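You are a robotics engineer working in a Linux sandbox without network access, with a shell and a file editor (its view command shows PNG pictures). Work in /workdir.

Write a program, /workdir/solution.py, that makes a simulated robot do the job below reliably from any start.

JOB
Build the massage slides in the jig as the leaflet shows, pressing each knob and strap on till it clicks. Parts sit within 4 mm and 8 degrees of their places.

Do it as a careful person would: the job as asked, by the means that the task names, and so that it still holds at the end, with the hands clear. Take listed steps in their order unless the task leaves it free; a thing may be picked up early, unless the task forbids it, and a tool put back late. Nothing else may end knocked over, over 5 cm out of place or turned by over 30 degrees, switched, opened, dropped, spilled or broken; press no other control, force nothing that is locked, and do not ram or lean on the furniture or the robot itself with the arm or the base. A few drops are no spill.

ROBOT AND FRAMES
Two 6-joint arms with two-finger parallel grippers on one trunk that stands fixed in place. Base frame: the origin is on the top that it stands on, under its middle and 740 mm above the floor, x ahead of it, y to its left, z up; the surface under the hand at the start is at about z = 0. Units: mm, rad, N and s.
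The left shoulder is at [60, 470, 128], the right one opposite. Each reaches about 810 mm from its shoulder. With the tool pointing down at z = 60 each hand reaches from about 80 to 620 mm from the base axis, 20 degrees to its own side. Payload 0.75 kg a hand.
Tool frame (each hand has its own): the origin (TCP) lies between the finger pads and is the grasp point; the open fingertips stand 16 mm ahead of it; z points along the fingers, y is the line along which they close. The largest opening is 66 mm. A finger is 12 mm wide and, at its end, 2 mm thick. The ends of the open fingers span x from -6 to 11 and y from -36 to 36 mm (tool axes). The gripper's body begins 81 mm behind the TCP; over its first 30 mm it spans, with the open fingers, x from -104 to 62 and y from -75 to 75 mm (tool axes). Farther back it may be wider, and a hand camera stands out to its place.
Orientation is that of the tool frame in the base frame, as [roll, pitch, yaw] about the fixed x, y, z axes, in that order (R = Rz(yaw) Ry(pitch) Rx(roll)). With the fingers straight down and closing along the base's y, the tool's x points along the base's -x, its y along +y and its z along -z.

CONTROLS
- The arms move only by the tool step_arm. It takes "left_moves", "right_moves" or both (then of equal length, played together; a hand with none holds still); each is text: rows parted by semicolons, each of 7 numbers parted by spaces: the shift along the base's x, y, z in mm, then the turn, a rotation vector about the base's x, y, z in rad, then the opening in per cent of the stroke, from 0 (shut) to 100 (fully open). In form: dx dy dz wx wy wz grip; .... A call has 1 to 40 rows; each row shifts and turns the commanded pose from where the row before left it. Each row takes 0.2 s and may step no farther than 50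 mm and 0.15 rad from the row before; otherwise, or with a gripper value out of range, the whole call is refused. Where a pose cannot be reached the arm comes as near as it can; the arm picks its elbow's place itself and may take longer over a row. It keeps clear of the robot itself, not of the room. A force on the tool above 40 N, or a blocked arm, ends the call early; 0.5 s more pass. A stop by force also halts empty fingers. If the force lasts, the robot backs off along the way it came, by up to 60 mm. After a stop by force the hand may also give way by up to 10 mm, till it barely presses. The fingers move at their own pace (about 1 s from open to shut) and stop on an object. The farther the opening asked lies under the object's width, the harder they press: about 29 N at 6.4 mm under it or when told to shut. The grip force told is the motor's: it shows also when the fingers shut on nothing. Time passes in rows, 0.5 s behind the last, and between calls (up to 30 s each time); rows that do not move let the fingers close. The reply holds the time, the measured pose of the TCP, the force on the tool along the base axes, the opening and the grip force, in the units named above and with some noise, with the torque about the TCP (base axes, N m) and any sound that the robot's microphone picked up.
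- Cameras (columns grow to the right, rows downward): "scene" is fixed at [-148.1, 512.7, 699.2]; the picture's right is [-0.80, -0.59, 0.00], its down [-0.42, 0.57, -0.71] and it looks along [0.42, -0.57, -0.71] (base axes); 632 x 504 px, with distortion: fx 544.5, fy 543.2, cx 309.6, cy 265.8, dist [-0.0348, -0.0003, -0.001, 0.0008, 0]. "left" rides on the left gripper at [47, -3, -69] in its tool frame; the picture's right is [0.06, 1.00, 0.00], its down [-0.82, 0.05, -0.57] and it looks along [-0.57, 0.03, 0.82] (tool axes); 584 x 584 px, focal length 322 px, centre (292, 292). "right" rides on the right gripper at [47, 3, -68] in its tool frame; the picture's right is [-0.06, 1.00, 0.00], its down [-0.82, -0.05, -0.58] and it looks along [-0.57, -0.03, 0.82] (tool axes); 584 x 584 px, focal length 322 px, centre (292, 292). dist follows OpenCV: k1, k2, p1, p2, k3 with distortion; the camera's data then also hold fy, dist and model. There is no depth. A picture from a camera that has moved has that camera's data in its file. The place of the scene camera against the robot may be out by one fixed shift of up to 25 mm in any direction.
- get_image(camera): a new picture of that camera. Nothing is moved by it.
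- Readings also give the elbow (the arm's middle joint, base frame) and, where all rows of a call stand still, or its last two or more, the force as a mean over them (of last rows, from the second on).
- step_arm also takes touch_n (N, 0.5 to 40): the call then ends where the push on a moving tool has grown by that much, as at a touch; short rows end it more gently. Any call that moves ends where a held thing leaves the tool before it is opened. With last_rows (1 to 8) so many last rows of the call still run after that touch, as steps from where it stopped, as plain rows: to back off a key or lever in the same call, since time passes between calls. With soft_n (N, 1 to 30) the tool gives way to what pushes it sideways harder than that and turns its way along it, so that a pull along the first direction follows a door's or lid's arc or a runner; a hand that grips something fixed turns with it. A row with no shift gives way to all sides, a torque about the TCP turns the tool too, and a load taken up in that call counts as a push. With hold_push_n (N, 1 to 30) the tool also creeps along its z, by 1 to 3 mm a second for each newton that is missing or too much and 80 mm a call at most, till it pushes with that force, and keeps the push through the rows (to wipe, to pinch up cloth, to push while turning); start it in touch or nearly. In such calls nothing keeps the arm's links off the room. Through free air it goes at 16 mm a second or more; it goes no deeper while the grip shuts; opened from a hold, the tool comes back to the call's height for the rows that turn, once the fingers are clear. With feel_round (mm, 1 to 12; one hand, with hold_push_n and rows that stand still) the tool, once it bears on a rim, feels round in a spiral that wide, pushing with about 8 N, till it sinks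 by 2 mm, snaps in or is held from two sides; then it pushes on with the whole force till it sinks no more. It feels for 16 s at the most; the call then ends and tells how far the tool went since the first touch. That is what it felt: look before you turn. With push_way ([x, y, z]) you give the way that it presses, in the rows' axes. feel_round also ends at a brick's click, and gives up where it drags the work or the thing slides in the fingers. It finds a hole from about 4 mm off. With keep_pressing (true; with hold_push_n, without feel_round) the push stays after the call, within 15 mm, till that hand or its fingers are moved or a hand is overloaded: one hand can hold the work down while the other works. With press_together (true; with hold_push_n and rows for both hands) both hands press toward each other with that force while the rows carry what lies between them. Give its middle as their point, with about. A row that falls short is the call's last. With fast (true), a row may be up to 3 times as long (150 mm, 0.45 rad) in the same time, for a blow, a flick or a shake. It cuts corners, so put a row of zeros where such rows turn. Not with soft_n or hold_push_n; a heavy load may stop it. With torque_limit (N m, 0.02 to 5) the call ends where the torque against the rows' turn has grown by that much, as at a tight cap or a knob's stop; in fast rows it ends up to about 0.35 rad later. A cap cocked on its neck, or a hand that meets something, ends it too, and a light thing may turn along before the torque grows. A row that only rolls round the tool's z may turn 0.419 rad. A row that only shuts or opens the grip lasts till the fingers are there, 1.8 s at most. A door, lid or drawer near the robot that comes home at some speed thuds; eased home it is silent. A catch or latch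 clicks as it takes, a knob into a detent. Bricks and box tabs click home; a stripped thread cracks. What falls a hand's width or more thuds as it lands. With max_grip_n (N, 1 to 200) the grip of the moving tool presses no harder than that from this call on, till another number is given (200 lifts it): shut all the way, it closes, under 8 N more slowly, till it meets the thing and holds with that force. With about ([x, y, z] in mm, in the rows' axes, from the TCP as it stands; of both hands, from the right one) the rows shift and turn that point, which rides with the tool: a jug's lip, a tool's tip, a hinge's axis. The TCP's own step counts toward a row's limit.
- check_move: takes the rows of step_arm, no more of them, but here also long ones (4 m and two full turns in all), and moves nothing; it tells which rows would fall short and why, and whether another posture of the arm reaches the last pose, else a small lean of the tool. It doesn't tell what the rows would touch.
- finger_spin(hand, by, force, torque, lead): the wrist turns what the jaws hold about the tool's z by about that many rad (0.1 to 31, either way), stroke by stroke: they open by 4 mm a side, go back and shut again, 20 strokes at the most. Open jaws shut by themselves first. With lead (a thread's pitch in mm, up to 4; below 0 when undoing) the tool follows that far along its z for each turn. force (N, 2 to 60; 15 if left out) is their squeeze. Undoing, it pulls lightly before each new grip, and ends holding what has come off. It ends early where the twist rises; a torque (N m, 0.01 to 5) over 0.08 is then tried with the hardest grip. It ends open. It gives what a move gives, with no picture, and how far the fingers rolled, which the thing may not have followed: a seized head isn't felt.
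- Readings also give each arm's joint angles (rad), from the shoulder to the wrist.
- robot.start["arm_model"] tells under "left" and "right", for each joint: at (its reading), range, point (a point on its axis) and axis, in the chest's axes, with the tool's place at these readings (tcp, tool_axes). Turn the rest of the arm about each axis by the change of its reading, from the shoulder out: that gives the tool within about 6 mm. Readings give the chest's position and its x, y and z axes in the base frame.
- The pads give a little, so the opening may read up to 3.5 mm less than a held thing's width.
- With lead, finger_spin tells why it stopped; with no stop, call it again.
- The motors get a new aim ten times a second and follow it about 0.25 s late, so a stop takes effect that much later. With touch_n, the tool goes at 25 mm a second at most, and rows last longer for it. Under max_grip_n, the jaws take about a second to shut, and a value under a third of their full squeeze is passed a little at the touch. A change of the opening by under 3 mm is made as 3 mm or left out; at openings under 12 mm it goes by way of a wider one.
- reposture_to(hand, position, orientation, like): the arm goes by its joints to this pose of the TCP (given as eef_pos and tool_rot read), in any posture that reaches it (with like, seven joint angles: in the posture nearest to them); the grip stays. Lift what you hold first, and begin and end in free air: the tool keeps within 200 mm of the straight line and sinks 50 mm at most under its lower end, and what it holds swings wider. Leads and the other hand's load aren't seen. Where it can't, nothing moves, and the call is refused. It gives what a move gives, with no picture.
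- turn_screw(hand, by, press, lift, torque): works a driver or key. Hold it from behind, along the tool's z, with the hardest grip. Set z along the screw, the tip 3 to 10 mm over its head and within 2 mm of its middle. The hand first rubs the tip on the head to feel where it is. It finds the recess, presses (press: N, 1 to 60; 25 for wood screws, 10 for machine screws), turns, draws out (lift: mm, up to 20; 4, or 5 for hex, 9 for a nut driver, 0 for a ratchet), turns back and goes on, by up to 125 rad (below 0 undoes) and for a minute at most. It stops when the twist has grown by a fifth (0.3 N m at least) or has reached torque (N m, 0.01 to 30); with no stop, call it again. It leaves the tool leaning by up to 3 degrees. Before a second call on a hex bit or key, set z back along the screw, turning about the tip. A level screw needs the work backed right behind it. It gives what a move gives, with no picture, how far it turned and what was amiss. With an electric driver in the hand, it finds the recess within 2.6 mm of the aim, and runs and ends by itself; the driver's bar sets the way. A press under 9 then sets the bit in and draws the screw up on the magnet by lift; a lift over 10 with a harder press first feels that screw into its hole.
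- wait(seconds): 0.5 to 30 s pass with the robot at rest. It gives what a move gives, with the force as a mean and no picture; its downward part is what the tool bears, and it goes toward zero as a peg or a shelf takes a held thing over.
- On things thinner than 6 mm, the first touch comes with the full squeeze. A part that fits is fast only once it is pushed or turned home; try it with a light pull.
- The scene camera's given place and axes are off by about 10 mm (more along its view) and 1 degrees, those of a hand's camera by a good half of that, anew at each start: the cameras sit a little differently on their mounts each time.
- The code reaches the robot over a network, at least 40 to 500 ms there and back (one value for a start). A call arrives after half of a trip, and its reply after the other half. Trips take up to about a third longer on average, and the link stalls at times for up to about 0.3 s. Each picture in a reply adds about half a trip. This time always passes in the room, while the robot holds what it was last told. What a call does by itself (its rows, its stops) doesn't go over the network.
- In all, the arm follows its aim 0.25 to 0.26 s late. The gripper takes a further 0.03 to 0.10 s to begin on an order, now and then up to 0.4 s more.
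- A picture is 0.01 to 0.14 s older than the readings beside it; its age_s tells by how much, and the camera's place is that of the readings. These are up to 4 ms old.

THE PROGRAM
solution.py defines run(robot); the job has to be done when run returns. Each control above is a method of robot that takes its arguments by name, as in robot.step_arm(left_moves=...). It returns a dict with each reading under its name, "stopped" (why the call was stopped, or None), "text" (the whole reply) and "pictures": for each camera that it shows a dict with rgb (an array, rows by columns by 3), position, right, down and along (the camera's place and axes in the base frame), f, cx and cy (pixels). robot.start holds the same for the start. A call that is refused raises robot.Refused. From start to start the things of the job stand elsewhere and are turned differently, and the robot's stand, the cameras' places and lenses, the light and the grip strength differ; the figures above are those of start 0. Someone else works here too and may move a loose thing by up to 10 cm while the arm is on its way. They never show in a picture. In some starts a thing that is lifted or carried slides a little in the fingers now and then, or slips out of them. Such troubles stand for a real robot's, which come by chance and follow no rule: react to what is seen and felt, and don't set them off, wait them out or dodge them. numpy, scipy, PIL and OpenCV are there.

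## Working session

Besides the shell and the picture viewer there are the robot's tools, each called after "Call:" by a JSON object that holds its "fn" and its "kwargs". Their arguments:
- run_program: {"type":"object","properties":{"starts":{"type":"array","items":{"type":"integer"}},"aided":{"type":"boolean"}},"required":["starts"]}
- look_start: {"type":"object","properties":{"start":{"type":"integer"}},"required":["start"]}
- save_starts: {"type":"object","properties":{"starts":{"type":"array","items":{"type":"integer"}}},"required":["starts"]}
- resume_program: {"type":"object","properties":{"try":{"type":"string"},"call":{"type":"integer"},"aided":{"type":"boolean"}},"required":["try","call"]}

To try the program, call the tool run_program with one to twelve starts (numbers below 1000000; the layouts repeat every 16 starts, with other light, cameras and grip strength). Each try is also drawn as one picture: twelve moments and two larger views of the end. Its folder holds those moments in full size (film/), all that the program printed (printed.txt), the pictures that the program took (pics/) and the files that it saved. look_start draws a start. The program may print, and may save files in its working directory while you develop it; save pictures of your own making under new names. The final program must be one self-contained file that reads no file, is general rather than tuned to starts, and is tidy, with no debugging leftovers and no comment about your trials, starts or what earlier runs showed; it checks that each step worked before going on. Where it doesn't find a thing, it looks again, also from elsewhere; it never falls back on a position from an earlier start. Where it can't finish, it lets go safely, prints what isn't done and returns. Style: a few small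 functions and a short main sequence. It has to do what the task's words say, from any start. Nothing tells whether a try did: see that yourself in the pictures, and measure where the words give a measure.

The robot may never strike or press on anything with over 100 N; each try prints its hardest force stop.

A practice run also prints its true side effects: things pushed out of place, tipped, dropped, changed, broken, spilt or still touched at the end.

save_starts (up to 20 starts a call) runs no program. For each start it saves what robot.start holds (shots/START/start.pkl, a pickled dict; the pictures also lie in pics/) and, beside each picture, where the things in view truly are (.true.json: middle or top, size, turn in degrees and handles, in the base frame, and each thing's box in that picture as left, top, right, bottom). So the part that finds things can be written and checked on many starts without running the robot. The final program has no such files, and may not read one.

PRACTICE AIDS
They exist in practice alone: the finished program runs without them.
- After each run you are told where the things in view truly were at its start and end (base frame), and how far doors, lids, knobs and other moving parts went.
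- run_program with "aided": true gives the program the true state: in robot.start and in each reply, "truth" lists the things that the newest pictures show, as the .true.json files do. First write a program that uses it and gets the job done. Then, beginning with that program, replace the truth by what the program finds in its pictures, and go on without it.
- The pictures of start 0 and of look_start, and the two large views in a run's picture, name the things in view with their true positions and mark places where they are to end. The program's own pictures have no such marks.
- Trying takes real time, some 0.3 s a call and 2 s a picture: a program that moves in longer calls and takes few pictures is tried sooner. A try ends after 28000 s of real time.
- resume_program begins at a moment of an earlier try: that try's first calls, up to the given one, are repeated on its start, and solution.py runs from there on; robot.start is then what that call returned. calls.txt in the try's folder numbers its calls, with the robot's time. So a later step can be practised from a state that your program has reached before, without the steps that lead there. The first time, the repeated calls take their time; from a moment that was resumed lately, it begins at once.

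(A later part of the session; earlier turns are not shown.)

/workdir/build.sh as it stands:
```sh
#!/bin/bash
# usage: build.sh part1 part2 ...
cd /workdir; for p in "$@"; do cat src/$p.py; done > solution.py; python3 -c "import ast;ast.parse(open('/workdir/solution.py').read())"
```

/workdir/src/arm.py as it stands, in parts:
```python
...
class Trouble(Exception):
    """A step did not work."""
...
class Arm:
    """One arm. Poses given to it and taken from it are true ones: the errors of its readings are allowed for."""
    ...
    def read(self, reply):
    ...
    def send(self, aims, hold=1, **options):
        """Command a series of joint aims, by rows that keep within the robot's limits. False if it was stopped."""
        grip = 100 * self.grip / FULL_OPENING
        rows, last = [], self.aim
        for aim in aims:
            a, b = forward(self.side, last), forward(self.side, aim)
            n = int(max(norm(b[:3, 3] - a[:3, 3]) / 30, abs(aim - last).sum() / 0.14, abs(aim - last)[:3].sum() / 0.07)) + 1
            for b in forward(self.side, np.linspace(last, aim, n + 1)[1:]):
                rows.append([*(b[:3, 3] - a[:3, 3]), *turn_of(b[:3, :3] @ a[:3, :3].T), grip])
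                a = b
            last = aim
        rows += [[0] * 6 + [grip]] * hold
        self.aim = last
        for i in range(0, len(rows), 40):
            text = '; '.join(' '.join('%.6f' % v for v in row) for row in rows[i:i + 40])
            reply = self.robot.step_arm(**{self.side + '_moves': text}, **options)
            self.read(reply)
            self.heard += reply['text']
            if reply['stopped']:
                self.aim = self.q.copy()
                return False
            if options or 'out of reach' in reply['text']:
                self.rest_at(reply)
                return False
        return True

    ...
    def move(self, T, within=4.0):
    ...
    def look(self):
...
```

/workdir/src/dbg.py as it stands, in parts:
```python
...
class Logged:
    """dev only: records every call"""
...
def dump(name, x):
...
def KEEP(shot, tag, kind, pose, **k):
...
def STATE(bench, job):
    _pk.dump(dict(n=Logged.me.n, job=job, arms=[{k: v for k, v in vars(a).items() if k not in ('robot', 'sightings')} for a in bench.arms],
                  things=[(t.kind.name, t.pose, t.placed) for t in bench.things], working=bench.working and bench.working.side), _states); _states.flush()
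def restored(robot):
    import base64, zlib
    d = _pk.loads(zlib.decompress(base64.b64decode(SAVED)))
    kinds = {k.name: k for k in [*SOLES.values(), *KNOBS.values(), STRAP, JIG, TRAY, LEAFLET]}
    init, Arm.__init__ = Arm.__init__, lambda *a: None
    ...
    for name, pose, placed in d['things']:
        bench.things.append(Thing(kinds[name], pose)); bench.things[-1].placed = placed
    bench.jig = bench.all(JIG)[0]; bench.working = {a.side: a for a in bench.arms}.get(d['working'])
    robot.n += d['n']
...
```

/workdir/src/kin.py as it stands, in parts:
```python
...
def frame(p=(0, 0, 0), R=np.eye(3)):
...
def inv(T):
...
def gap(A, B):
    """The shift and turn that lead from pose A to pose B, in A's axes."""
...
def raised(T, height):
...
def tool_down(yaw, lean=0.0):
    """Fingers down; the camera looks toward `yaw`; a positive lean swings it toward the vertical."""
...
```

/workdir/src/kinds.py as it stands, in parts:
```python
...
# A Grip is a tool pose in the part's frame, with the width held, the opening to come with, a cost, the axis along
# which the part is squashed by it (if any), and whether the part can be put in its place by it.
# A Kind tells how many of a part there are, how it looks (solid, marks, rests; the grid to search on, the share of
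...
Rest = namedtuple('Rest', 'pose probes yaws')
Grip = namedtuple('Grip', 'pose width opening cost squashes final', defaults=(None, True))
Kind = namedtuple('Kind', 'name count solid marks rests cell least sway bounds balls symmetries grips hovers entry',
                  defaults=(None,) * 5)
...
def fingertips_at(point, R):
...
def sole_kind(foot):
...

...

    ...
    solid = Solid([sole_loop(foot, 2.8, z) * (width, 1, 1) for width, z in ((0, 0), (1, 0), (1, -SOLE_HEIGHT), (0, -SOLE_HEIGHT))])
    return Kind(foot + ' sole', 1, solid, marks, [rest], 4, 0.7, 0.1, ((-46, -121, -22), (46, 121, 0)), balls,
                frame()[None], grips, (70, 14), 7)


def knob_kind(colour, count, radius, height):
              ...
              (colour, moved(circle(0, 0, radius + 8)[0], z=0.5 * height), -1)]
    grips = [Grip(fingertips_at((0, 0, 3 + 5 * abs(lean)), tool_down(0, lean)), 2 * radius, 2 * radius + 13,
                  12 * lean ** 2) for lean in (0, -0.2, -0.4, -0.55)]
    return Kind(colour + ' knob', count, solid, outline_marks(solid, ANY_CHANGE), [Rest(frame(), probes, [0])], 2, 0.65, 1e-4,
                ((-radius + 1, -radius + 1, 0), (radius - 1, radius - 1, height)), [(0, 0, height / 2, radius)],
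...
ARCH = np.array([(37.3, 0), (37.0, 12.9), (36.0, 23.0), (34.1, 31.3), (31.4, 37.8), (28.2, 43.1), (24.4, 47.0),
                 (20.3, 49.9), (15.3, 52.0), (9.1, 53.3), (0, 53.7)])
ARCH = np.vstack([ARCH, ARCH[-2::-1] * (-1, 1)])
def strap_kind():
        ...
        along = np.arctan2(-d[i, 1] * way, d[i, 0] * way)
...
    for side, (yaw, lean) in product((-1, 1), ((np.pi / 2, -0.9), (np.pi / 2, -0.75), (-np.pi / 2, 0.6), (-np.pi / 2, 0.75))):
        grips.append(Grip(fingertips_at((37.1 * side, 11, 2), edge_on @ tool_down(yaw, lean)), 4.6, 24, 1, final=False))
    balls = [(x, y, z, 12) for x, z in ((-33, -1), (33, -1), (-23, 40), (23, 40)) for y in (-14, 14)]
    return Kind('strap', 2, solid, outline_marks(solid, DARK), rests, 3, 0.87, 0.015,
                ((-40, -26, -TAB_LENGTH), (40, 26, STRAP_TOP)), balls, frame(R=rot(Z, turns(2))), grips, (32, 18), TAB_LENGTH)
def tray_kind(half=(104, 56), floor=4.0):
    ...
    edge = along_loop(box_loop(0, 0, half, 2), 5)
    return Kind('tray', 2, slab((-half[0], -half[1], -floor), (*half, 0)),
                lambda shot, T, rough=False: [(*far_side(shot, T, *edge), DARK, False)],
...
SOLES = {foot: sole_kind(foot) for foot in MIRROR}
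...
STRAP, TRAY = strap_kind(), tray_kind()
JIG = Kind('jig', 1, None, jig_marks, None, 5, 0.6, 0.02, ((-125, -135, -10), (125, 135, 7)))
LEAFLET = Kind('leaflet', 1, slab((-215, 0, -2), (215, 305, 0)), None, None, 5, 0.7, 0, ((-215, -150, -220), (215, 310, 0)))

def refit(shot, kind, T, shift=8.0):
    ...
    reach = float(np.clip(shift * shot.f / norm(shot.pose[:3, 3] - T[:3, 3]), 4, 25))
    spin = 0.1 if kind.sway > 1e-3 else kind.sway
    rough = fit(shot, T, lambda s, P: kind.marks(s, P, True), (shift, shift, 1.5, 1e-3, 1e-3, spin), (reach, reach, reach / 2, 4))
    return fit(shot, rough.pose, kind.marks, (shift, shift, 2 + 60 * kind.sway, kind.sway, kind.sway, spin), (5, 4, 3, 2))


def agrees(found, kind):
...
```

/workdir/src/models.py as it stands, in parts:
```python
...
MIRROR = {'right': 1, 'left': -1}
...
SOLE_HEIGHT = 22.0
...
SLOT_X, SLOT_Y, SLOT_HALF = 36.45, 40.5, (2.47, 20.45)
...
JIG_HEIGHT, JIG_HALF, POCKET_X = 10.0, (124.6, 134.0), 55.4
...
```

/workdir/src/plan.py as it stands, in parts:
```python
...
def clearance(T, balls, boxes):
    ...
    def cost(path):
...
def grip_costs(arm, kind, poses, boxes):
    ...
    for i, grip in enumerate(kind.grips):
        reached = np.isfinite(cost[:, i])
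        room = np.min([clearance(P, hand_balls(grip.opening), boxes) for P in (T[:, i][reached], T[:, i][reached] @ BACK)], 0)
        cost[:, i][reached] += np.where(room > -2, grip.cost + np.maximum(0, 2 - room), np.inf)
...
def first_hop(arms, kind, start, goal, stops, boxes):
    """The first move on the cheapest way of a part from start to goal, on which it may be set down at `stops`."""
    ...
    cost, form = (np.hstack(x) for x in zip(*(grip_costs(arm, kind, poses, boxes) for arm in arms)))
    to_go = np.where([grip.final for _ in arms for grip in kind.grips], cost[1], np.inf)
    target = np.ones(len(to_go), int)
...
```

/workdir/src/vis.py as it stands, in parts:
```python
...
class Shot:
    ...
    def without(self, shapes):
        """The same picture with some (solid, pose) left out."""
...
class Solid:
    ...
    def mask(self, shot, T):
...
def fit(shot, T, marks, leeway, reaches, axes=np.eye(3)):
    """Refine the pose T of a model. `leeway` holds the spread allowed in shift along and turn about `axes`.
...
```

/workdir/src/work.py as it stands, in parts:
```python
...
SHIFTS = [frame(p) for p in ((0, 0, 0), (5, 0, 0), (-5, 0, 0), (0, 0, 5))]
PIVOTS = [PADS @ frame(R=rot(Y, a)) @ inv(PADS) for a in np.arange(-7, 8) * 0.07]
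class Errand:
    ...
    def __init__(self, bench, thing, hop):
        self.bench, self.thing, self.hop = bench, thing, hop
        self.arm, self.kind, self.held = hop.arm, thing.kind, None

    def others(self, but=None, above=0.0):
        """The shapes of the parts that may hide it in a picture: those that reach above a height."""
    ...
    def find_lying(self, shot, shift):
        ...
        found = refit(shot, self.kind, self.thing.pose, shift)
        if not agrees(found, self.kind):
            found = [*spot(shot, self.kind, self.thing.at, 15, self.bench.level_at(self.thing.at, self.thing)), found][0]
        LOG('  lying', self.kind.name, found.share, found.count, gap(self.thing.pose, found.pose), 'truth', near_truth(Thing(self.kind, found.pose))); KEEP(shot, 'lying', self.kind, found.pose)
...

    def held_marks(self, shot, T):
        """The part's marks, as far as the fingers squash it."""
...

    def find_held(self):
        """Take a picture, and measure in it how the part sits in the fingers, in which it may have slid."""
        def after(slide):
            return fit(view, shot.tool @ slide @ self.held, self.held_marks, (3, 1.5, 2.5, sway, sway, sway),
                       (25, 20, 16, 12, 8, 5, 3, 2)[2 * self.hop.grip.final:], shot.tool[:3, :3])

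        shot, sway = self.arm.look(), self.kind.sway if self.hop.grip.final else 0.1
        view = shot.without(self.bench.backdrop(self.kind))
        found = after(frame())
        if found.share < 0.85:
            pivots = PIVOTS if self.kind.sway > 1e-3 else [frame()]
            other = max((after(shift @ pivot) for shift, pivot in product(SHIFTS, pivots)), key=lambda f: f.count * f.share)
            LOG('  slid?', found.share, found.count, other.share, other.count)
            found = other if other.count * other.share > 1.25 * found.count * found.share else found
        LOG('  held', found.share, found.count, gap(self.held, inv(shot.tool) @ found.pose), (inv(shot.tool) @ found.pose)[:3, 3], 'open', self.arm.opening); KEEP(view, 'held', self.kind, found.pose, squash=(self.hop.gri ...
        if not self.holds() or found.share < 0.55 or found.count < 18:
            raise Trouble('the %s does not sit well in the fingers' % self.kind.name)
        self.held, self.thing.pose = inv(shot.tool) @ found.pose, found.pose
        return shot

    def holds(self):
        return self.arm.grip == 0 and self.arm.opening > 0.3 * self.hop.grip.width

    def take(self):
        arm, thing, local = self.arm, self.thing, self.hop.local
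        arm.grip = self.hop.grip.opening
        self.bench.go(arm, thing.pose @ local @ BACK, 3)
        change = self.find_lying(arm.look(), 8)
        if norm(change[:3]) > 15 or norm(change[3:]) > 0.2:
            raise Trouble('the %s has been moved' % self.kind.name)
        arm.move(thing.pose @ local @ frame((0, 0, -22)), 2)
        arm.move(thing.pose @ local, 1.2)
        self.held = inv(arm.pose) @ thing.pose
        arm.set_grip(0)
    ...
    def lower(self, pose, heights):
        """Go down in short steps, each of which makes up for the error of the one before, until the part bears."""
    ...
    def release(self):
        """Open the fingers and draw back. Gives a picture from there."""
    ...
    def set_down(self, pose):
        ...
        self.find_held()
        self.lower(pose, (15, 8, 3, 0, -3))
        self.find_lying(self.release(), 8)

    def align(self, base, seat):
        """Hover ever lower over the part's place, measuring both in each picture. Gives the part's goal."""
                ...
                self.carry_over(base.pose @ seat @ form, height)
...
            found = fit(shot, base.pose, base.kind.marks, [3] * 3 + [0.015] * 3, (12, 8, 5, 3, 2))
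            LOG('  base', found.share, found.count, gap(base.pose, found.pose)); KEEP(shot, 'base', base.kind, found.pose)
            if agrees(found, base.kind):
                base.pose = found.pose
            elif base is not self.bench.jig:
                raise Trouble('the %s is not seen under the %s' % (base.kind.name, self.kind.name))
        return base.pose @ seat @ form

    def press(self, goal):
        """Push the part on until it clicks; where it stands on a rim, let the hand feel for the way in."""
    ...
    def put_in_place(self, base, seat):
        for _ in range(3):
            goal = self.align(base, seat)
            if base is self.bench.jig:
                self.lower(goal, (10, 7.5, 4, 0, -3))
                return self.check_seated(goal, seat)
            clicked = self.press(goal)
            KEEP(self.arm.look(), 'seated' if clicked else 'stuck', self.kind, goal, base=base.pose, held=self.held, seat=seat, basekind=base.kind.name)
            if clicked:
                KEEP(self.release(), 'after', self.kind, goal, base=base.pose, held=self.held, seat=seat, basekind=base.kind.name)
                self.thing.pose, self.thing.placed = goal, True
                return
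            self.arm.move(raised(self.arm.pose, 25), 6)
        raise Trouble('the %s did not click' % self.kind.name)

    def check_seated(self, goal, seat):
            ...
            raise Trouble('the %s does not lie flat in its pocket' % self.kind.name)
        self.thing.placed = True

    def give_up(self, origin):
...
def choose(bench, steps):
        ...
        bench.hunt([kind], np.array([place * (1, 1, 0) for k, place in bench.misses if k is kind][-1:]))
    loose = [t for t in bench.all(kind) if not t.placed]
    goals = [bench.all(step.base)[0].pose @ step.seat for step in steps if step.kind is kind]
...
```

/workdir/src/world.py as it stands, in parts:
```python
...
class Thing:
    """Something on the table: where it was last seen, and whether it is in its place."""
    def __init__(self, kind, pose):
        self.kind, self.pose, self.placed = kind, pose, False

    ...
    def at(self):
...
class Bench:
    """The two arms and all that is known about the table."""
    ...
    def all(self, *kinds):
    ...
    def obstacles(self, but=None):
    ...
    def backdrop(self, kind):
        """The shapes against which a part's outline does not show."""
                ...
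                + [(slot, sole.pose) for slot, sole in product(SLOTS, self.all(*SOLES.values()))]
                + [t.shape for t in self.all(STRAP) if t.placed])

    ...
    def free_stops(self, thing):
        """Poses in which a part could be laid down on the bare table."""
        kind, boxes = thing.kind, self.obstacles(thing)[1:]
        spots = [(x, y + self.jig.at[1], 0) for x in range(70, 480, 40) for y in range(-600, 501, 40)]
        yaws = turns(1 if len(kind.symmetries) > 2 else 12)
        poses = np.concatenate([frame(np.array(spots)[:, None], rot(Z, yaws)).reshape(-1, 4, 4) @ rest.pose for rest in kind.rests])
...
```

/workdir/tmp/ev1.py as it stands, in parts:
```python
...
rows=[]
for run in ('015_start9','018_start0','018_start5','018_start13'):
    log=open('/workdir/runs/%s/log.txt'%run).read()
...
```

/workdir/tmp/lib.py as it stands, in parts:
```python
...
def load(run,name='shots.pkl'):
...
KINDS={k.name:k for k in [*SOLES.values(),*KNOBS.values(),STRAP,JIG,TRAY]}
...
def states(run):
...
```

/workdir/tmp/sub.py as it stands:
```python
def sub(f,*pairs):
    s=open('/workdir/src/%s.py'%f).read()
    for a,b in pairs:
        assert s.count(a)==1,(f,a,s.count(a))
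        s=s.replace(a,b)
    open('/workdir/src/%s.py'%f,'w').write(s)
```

View /workdir/tmp/m.png

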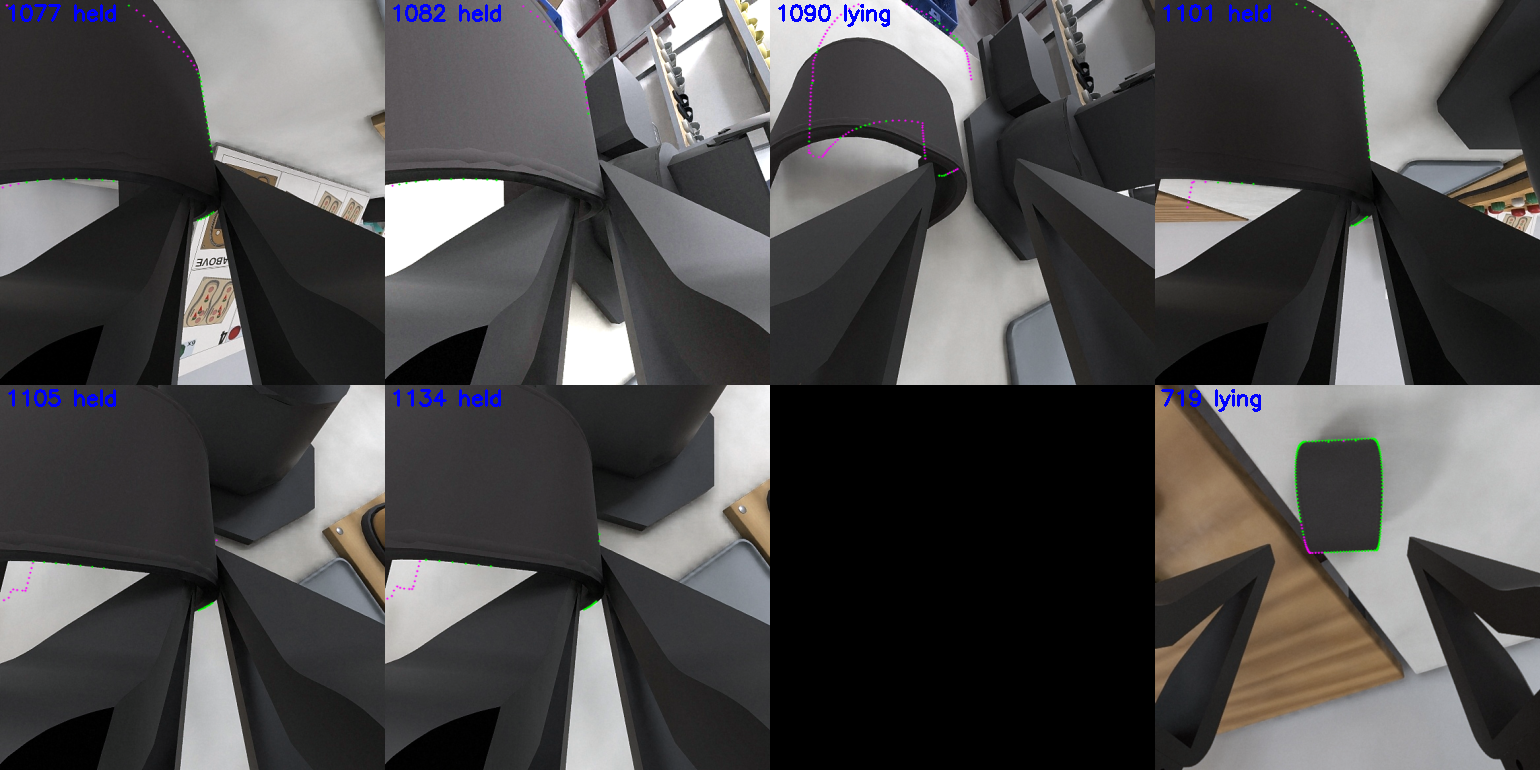

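```bash
cd /workdir
cd tmp; python3 - <<'E'
from sub import sub
sub('kinds',
("""# which the part is squashed by it (if any), and whether the part can be put in its place by it.""",
 """# which the part is squashed by it (if any), whether the part can be put in its place by it, and the cosine of the
# largest angle by which the tool may lean in it."""),
("'pose width opening cost squashes final', defaults=(None, True))","'pose width opening cost squashes final steep', defaults=(None, True, 0.5))"),
("""        grips.append(Grip(fingertips_at((ARCH[i, 0], 11, ARCH[i, 1]), edge_on @ tool_down(along, lean)), 4.6, 30, 1, final=False))
""","""        pose = fingertips_at((ARCH[i, 0], 18, ARCH[i, 1]), edge_on @ tool_down(along, lean)) @ frame((0, 0, 7))
        grips.append(Grip(pose, 4.6, 30, 1 + 2 * abs(lean), final=False, steep=0.7))
"""),
("'name count solid marks","'name count tone solid marks"),
("Kind(foot + ' sole', 1, solid","Kind(foot + ' sole', 1, 'tan', solid"),
("Kind(colour + ' knob', count, solid","Kind(colour + ' knob', count, colour, solid"),
("Kind('strap', 2, solid","Kind('strap', 2, 'dark', solid"),
("Kind('tray', 2, slab","Kind('tray', 2, 'tray', slab"),
("Kind('jig', 1, None","Kind('jig', 1, 'tan', None"),
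("Kind('leaflet', 1, slab","Kind('leaflet', 1, 'white', slab"),
("fingertips_at((0, 0, 3 + 5 * abs(lean))","fingertips_at((0, 0, 3.5 + 5 * abs(lean))"),
("""    spin = 0.1 if kind.sway > 1e-3 else kind.sway
    rough = fit(shot, T, lambda s, P: kind.marks(s, P, True), (shift, shift, 1.5, 1e-3, 1e-3, spin), (reach, reach, reach / 2, 4))
    return fit(shot, rough.pose, kind.marks, (shift, shift, 2 + 60 * kind.sway, kind.sway, kind.sway, spin), (5, 4, 3, 2))
""","""    spin, rise = (0.1, 2 + 60 * kind.sway) if kind.sway > 1e-3 else (kind.sway, 0.2)
    rough = fit(shot, T, lambda s, P: kind.marks(s, P, True), (shift, shift, min(rise, 1.5), 1e-3, 1e-3, spin),
                (reach, reach, reach / 2, 4))
    return fit(shot, rough.pose, kind.marks, (shift, shift, rise, kind.sway, kind.sway, spin), (5, 4, 3, 2))
"""))
sub('plan',
("""        reached = np.isfinite(cost[:, i])
""","""        cost[:, i][T[:, i, :, 2, 2] > -grip.steep] = np.inf
        reached = np.isfinite(cost[:, i])
"""),
("""    to_go = np.where([grip.final""","""    cost[2:] += np.maximum(0, 70 - clearance(poses[2:], np.array(kind.balls, float), boxes[1:]))[:, None] / 80
    to_go = np.where([grip.final"""))
sub('world',("for y in range(-600, 501, 40)]\n        yaws","for y in range(-520, 441, 40)]\n        yaws"))
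sub('arm',("""            self.read(reply)
            self.heard""","""            before = self.q; self.read(reply); JOINTS(self, before, aims, len(rows), options)
            self.heard"""))
s=open('/workdir/src/dbg.py').read()
s+='''_joints = open('joints.pkl', 'wb')
def JOINTS(arm, before, aims, rows, options):
    _pk.dump(dict(n=Logged.me.n, side=arm.side, before=before, aims=np.array(aims), aim=arm.aim.copy(), q=arm.q.copy(), rows=rows, force=arm.force, opt=bool(options), sag=arm.sag.copy(), grip=arm.grip), _joints); _joints.flush()
'''
open('/workdir/src/dbg.py','w').write(s)
s=open('/workdir/src/work.py').read()
a=s.index('    def held_marks'); b=s.index('    def holds')
s=s[:a]+'''    def find_held(self):
        """Take a picture, and measure in it how the part sits in the fingers, in which it may have slid."""
        def marks(s, T):
            return [(pts * scale[:3], tangents * scale[:3], *look) for pts, tangents, *look in kind.marks(s, T * scale)]

        def after(slide, rise, reaches):
            found = fit(view, shot.tool @ slide @ self.held, marks, (3, 1.5, rise, sway, sway, sway), reaches, shot.tool[:3, :3])
            inside = kind.solid.mask(view, found.pose * scale) * view.free > 0
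            fill = (tone[inside] > 0).sum() / (inside.sum() + 1)
            return found.share * min(1, fill / 0.85) ** 2 * min(1, found.count / 22), found.pose

        shot, kind, grip, scale = self.arm.look(), self.kind, self.hop.grip, np.ones(4)
        if not self.holds():
            raise Trouble('the %s has slipped out of the fingers' % kind.name)
        if grip.squashes is not None and shot.opening < 0.85 * grip.width:
            scale[grip.squashes] = max(0.47, shot.opening / grip.width)
        view, sway = shot.without(self.bench.backdrop(kind)), kind.sway if grip.final else 0.1
        tone = view.tone(kind.tone)
        merit, pose = after(frame(), 0.03, (4, 3, 2)) if self.measured else after(frame(), 2.5, (16, 12, 8, 5, 3, 2))
        if merit < 0.75 or not grip.final:
            slides = [shift @ pivot for shift, pivot in product(SHIFTS, PIVOTS if sway > 1e-3 else [frame()])]
            other = max((after(slide, 2.5, (20, 16, 12, 8, 5, 3, 2)) for slide in slides), key=lambda f: f[0])
            LOG('  slid?', merit, other[0])
            merit, pose = other if other[0] > merit + 0.1 else (merit, pose)
        LOG('  held', merit, gap(self.held, inv(shot.tool) @ pose), (inv(shot.tool) @ pose)[:3, 3], 'open', self.arm.opening); KEEP(view, 'held', kind, pose, squash=(grip.squashes, grip.width))
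        if merit > (0.55 if grip.final else 0.8):
            self.held, self.measured = inv(shot.tool) @ pose, True
        elif grip.final:
            raise Trouble('the %s does not sit well in the fingers' % kind.name)
        self.thing.pose = shot.tool @ self.held
        return shot

'''+s[b:]
open('/workdir/src/work.py','w').write(s)
sub('work',("self.arm, self.kind, self.held = hop.arm, thing.kind, None","self.arm, self.kind, self.held, self.measured = hop.arm, thing.kind, None, False"),
("""        if not agrees(found, self.kind):
            found = [*spot""","""        if not agrees(found, self.kind):
            found = [*spot"""),
("""        if not agrees(found, self.kind):
            self.bench.lose""","""        if found.share < 0.65 or found.count < 25:
            self.bench.lose"""),
("self.lower(pose, (15, 8, 3, 0, -3))","self.lower(pose, (20, 14, 10, 6, 3, 0, -3))"),
("""            shot = self.find_held().without(self.others(base, base.at[2]))
            found = fit(shot, base.pose, base.kind.marks, [3] * 3 + [0.015] * 3, (12, 8, 5, 3, 2))
            LOG('  base', found.share, found.count, gap(base.pose, found.pose)); KEEP(shot, 'base', base.kind, found.pose)
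            if agrees(found, base.kind):
                base.pose = found.pose
            elif base is not self.bench.jig:
                raise Trouble('the %s is not seen under the %s' % (base.kind.name, self.kind.name))
""","""            self.find_base(self.find_held(), base)
"""),
("""    def align(self""","""    def find_base(self, shot, base):
        \"\"\"Bring the pose of the jig or of a sole in it up to date.\"\"\"
        def near(T):
            return fit(shot, T, base.kind.marks, [3] * 3 + [0.015] * 3, (12, 8, 5, 3, 2))

        shot = shot.without(self.others(base, base.at[2]))
        found = near(base.pose)
        if found.share < 0.85 and base is not self.bench.jig:
            starts = [frame((x, y, 0)) @ base.home for x, y in product((-4, 0, 4), repeat=2)]
            found = max([found, *map(near, starts)], key=lambda f: f.share * f.count)
        LOG('  base', found.share, found.count, gap(base.pose, found.pose)); KEEP(shot, 'base', base.kind, found.pose)
        if agrees(found, base.kind):
            base.pose = found.pose
        elif base is not self.bench.jig:
            raise Trouble('the %s is not seen under the %s' % (base.kind.name, self.kind.name))

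    def align(self"""),
("""        for _ in range(3):
            goal = self.align(base, seat)
            if base is self.bench.jig:
                self.lower(goal, (10, 7.5, 4, 0, -3))
                return self.check_seated(goal, seat)
            clicked = self.press(goal)
            KEEP(self.arm.look(), 'seated' if clicked else 'stuck', self.kind, goal, base=base.pose, held=self.held, seat=seat, basekind=base.kind.name)
            if clicked:
                KEEP(self.release(), 'after', self.kind, goal, base=base.pose, held=self.held, seat=seat, basekind=base.kind.name)
                self.thing.pose, self.thing.placed = goal, True
                return
            self.arm.move(raised(self.arm.pose, 25), 6)
        raise Trouble('the %s did not click' % self.kind.name)
""","""        goal = self.align(base, seat)
        if base is self.bench.jig:
            self.lower(goal, (10, 7.5, 4, 0, -3))
            return self.check_seated(goal, seat)
        clicked = self.press(goal)
        KEEP(self.arm.look(), 'seated' if clicked else 'stuck', self.kind, goal, base=base.pose, held=self.held, seat=seat, basekind=base.kind.name)
        if not clicked:
            raise Trouble('the %s did not click' % self.kind.name)
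        KEEP(self.release(), 'after', self.kind, goal, base=base.pose, held=self.held, seat=seat, basekind=base.kind.name)
        self.thing.pose = self.thing.home = goal
"""),
("        self.thing.placed = True\n","        self.thing.home = self.thing.pose\n"),
("if not t.placed]","if t.home is None]"))
sub('world',("""    \"\"\"Something on the table: where it was last seen, and whether it is in its place.\"\"\"""","""    \"\"\"Something on the table: where it was last seen, and where it was put in its place (its home), if it was.\"\"\""""),
("self.kind, self.pose, self.placed = kind, pose, False","self.kind, self.pose, self.home = kind, pose, None"),
("if t.placed])","if t.home is not None])"))
sub('dbg',("t.pose, t.placed)","t.pose, t.home)"),("bench.things[-1].placed = placed","bench.things[-1].home = placed if not isinstance(placed, bool) else pose if placed else None"))
E
cat > plans.py <<'E'
from lib import *
exec(open('/workdir/src/world.py').read())
def LOG(*a): pass
def layout(n):
    st=pickle.load(open('/workdir/shots/%d/start.pkl'%n,'rb')); return st
for run in ('018_start0','018_start5','018_start13'):
    D=states(run)[0]; K={**KINDS,'leaflet':LEAFLET}
    b=Bench.__new__(Bench); b.dice=np.random.default_rng(0); b.arms=[]
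    for v in D['arms']: a=Arm.__new__(Arm); vars(a).update(v); b.arms.append(a)
    b.things=[Thing(K[n],p) for n,p,_ in D['things'] if 'knob' not in n]; b.jig=b.all(JIG)[0]
    for foot,k in SOLES.items(): b.all(k)[0].pose=b.jig.pose@frame((POCKET_X*MIRROR[foot],0,SOLE_HEIGHT))
    for t,foot in zip(sorted(b.all(STRAP),key=lambda t:t.at[1]),SOLES):
        goal=b.all(SOLES[foot])[0].pose@frame((0,SLOT_Y,0)); out=[]; t0=time.time()
        for _ in range(6):
            task=(b.arms,STRAP,t.pose,goal); h=first_hop(*task,[],b.obstacles(t)) or first_hop(*task,b.free_stops(t),b.obstacles(t))
            if not h: out.append('NONE'); break
            out.append((h.arm.side[0],[g is h.grip for g in STRAP.grips].index(True),h.target[:3,3].round().tolist())); t.pose=h.target
            if h.last: break
        print(run,foot,out,round(time.time()-t0))
E
python3 plans.py
```

```text
Traceback (most recent call last):
  File "/workdir/tmp/plans.py", line 15, in <module>
    task=(b.arms,STRAP,t.pose,goal); h=first_hop(*task,[],b.obstacles(t)) or first_hop(*task,b.free_stops(t),b.obstacles(t))
                                       ~~~~~~~~~^^^^^^^^^^^^^^^^^^^^^^^^^
  File "<string>", line 96, in first_hop
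NameError: name 'LOG' is not defined
```

```bash
cd /workdir; ls; wc -l src/*; cat b.sh
```

```text
b.sh
build.sh
kin.py
pics
runs
shots
solution.py
src
start0
tmp
  201 src/arm.py
   44 src/calib.py
    2 src/cfg.py
   51 src/dbg.py
   16 src/dev.py
   64 src/exp1.py
   23 src/exp2.py
   19 src/exp3.py
   92 src/exp4.py
   27 src/exp5.py
   18 src/exp6.py
   98 src/kin.py
  156 src/kinds.py
   86 src/models.py
  100 src/plan.py
  204 src/vis.py
  233 src/work.py
  222 src/world.py
 1656 total
#!/bin/bash
cd /workdir; ./build.sh kin vis models arm kinds calib plan world work dbg cfg dev
```

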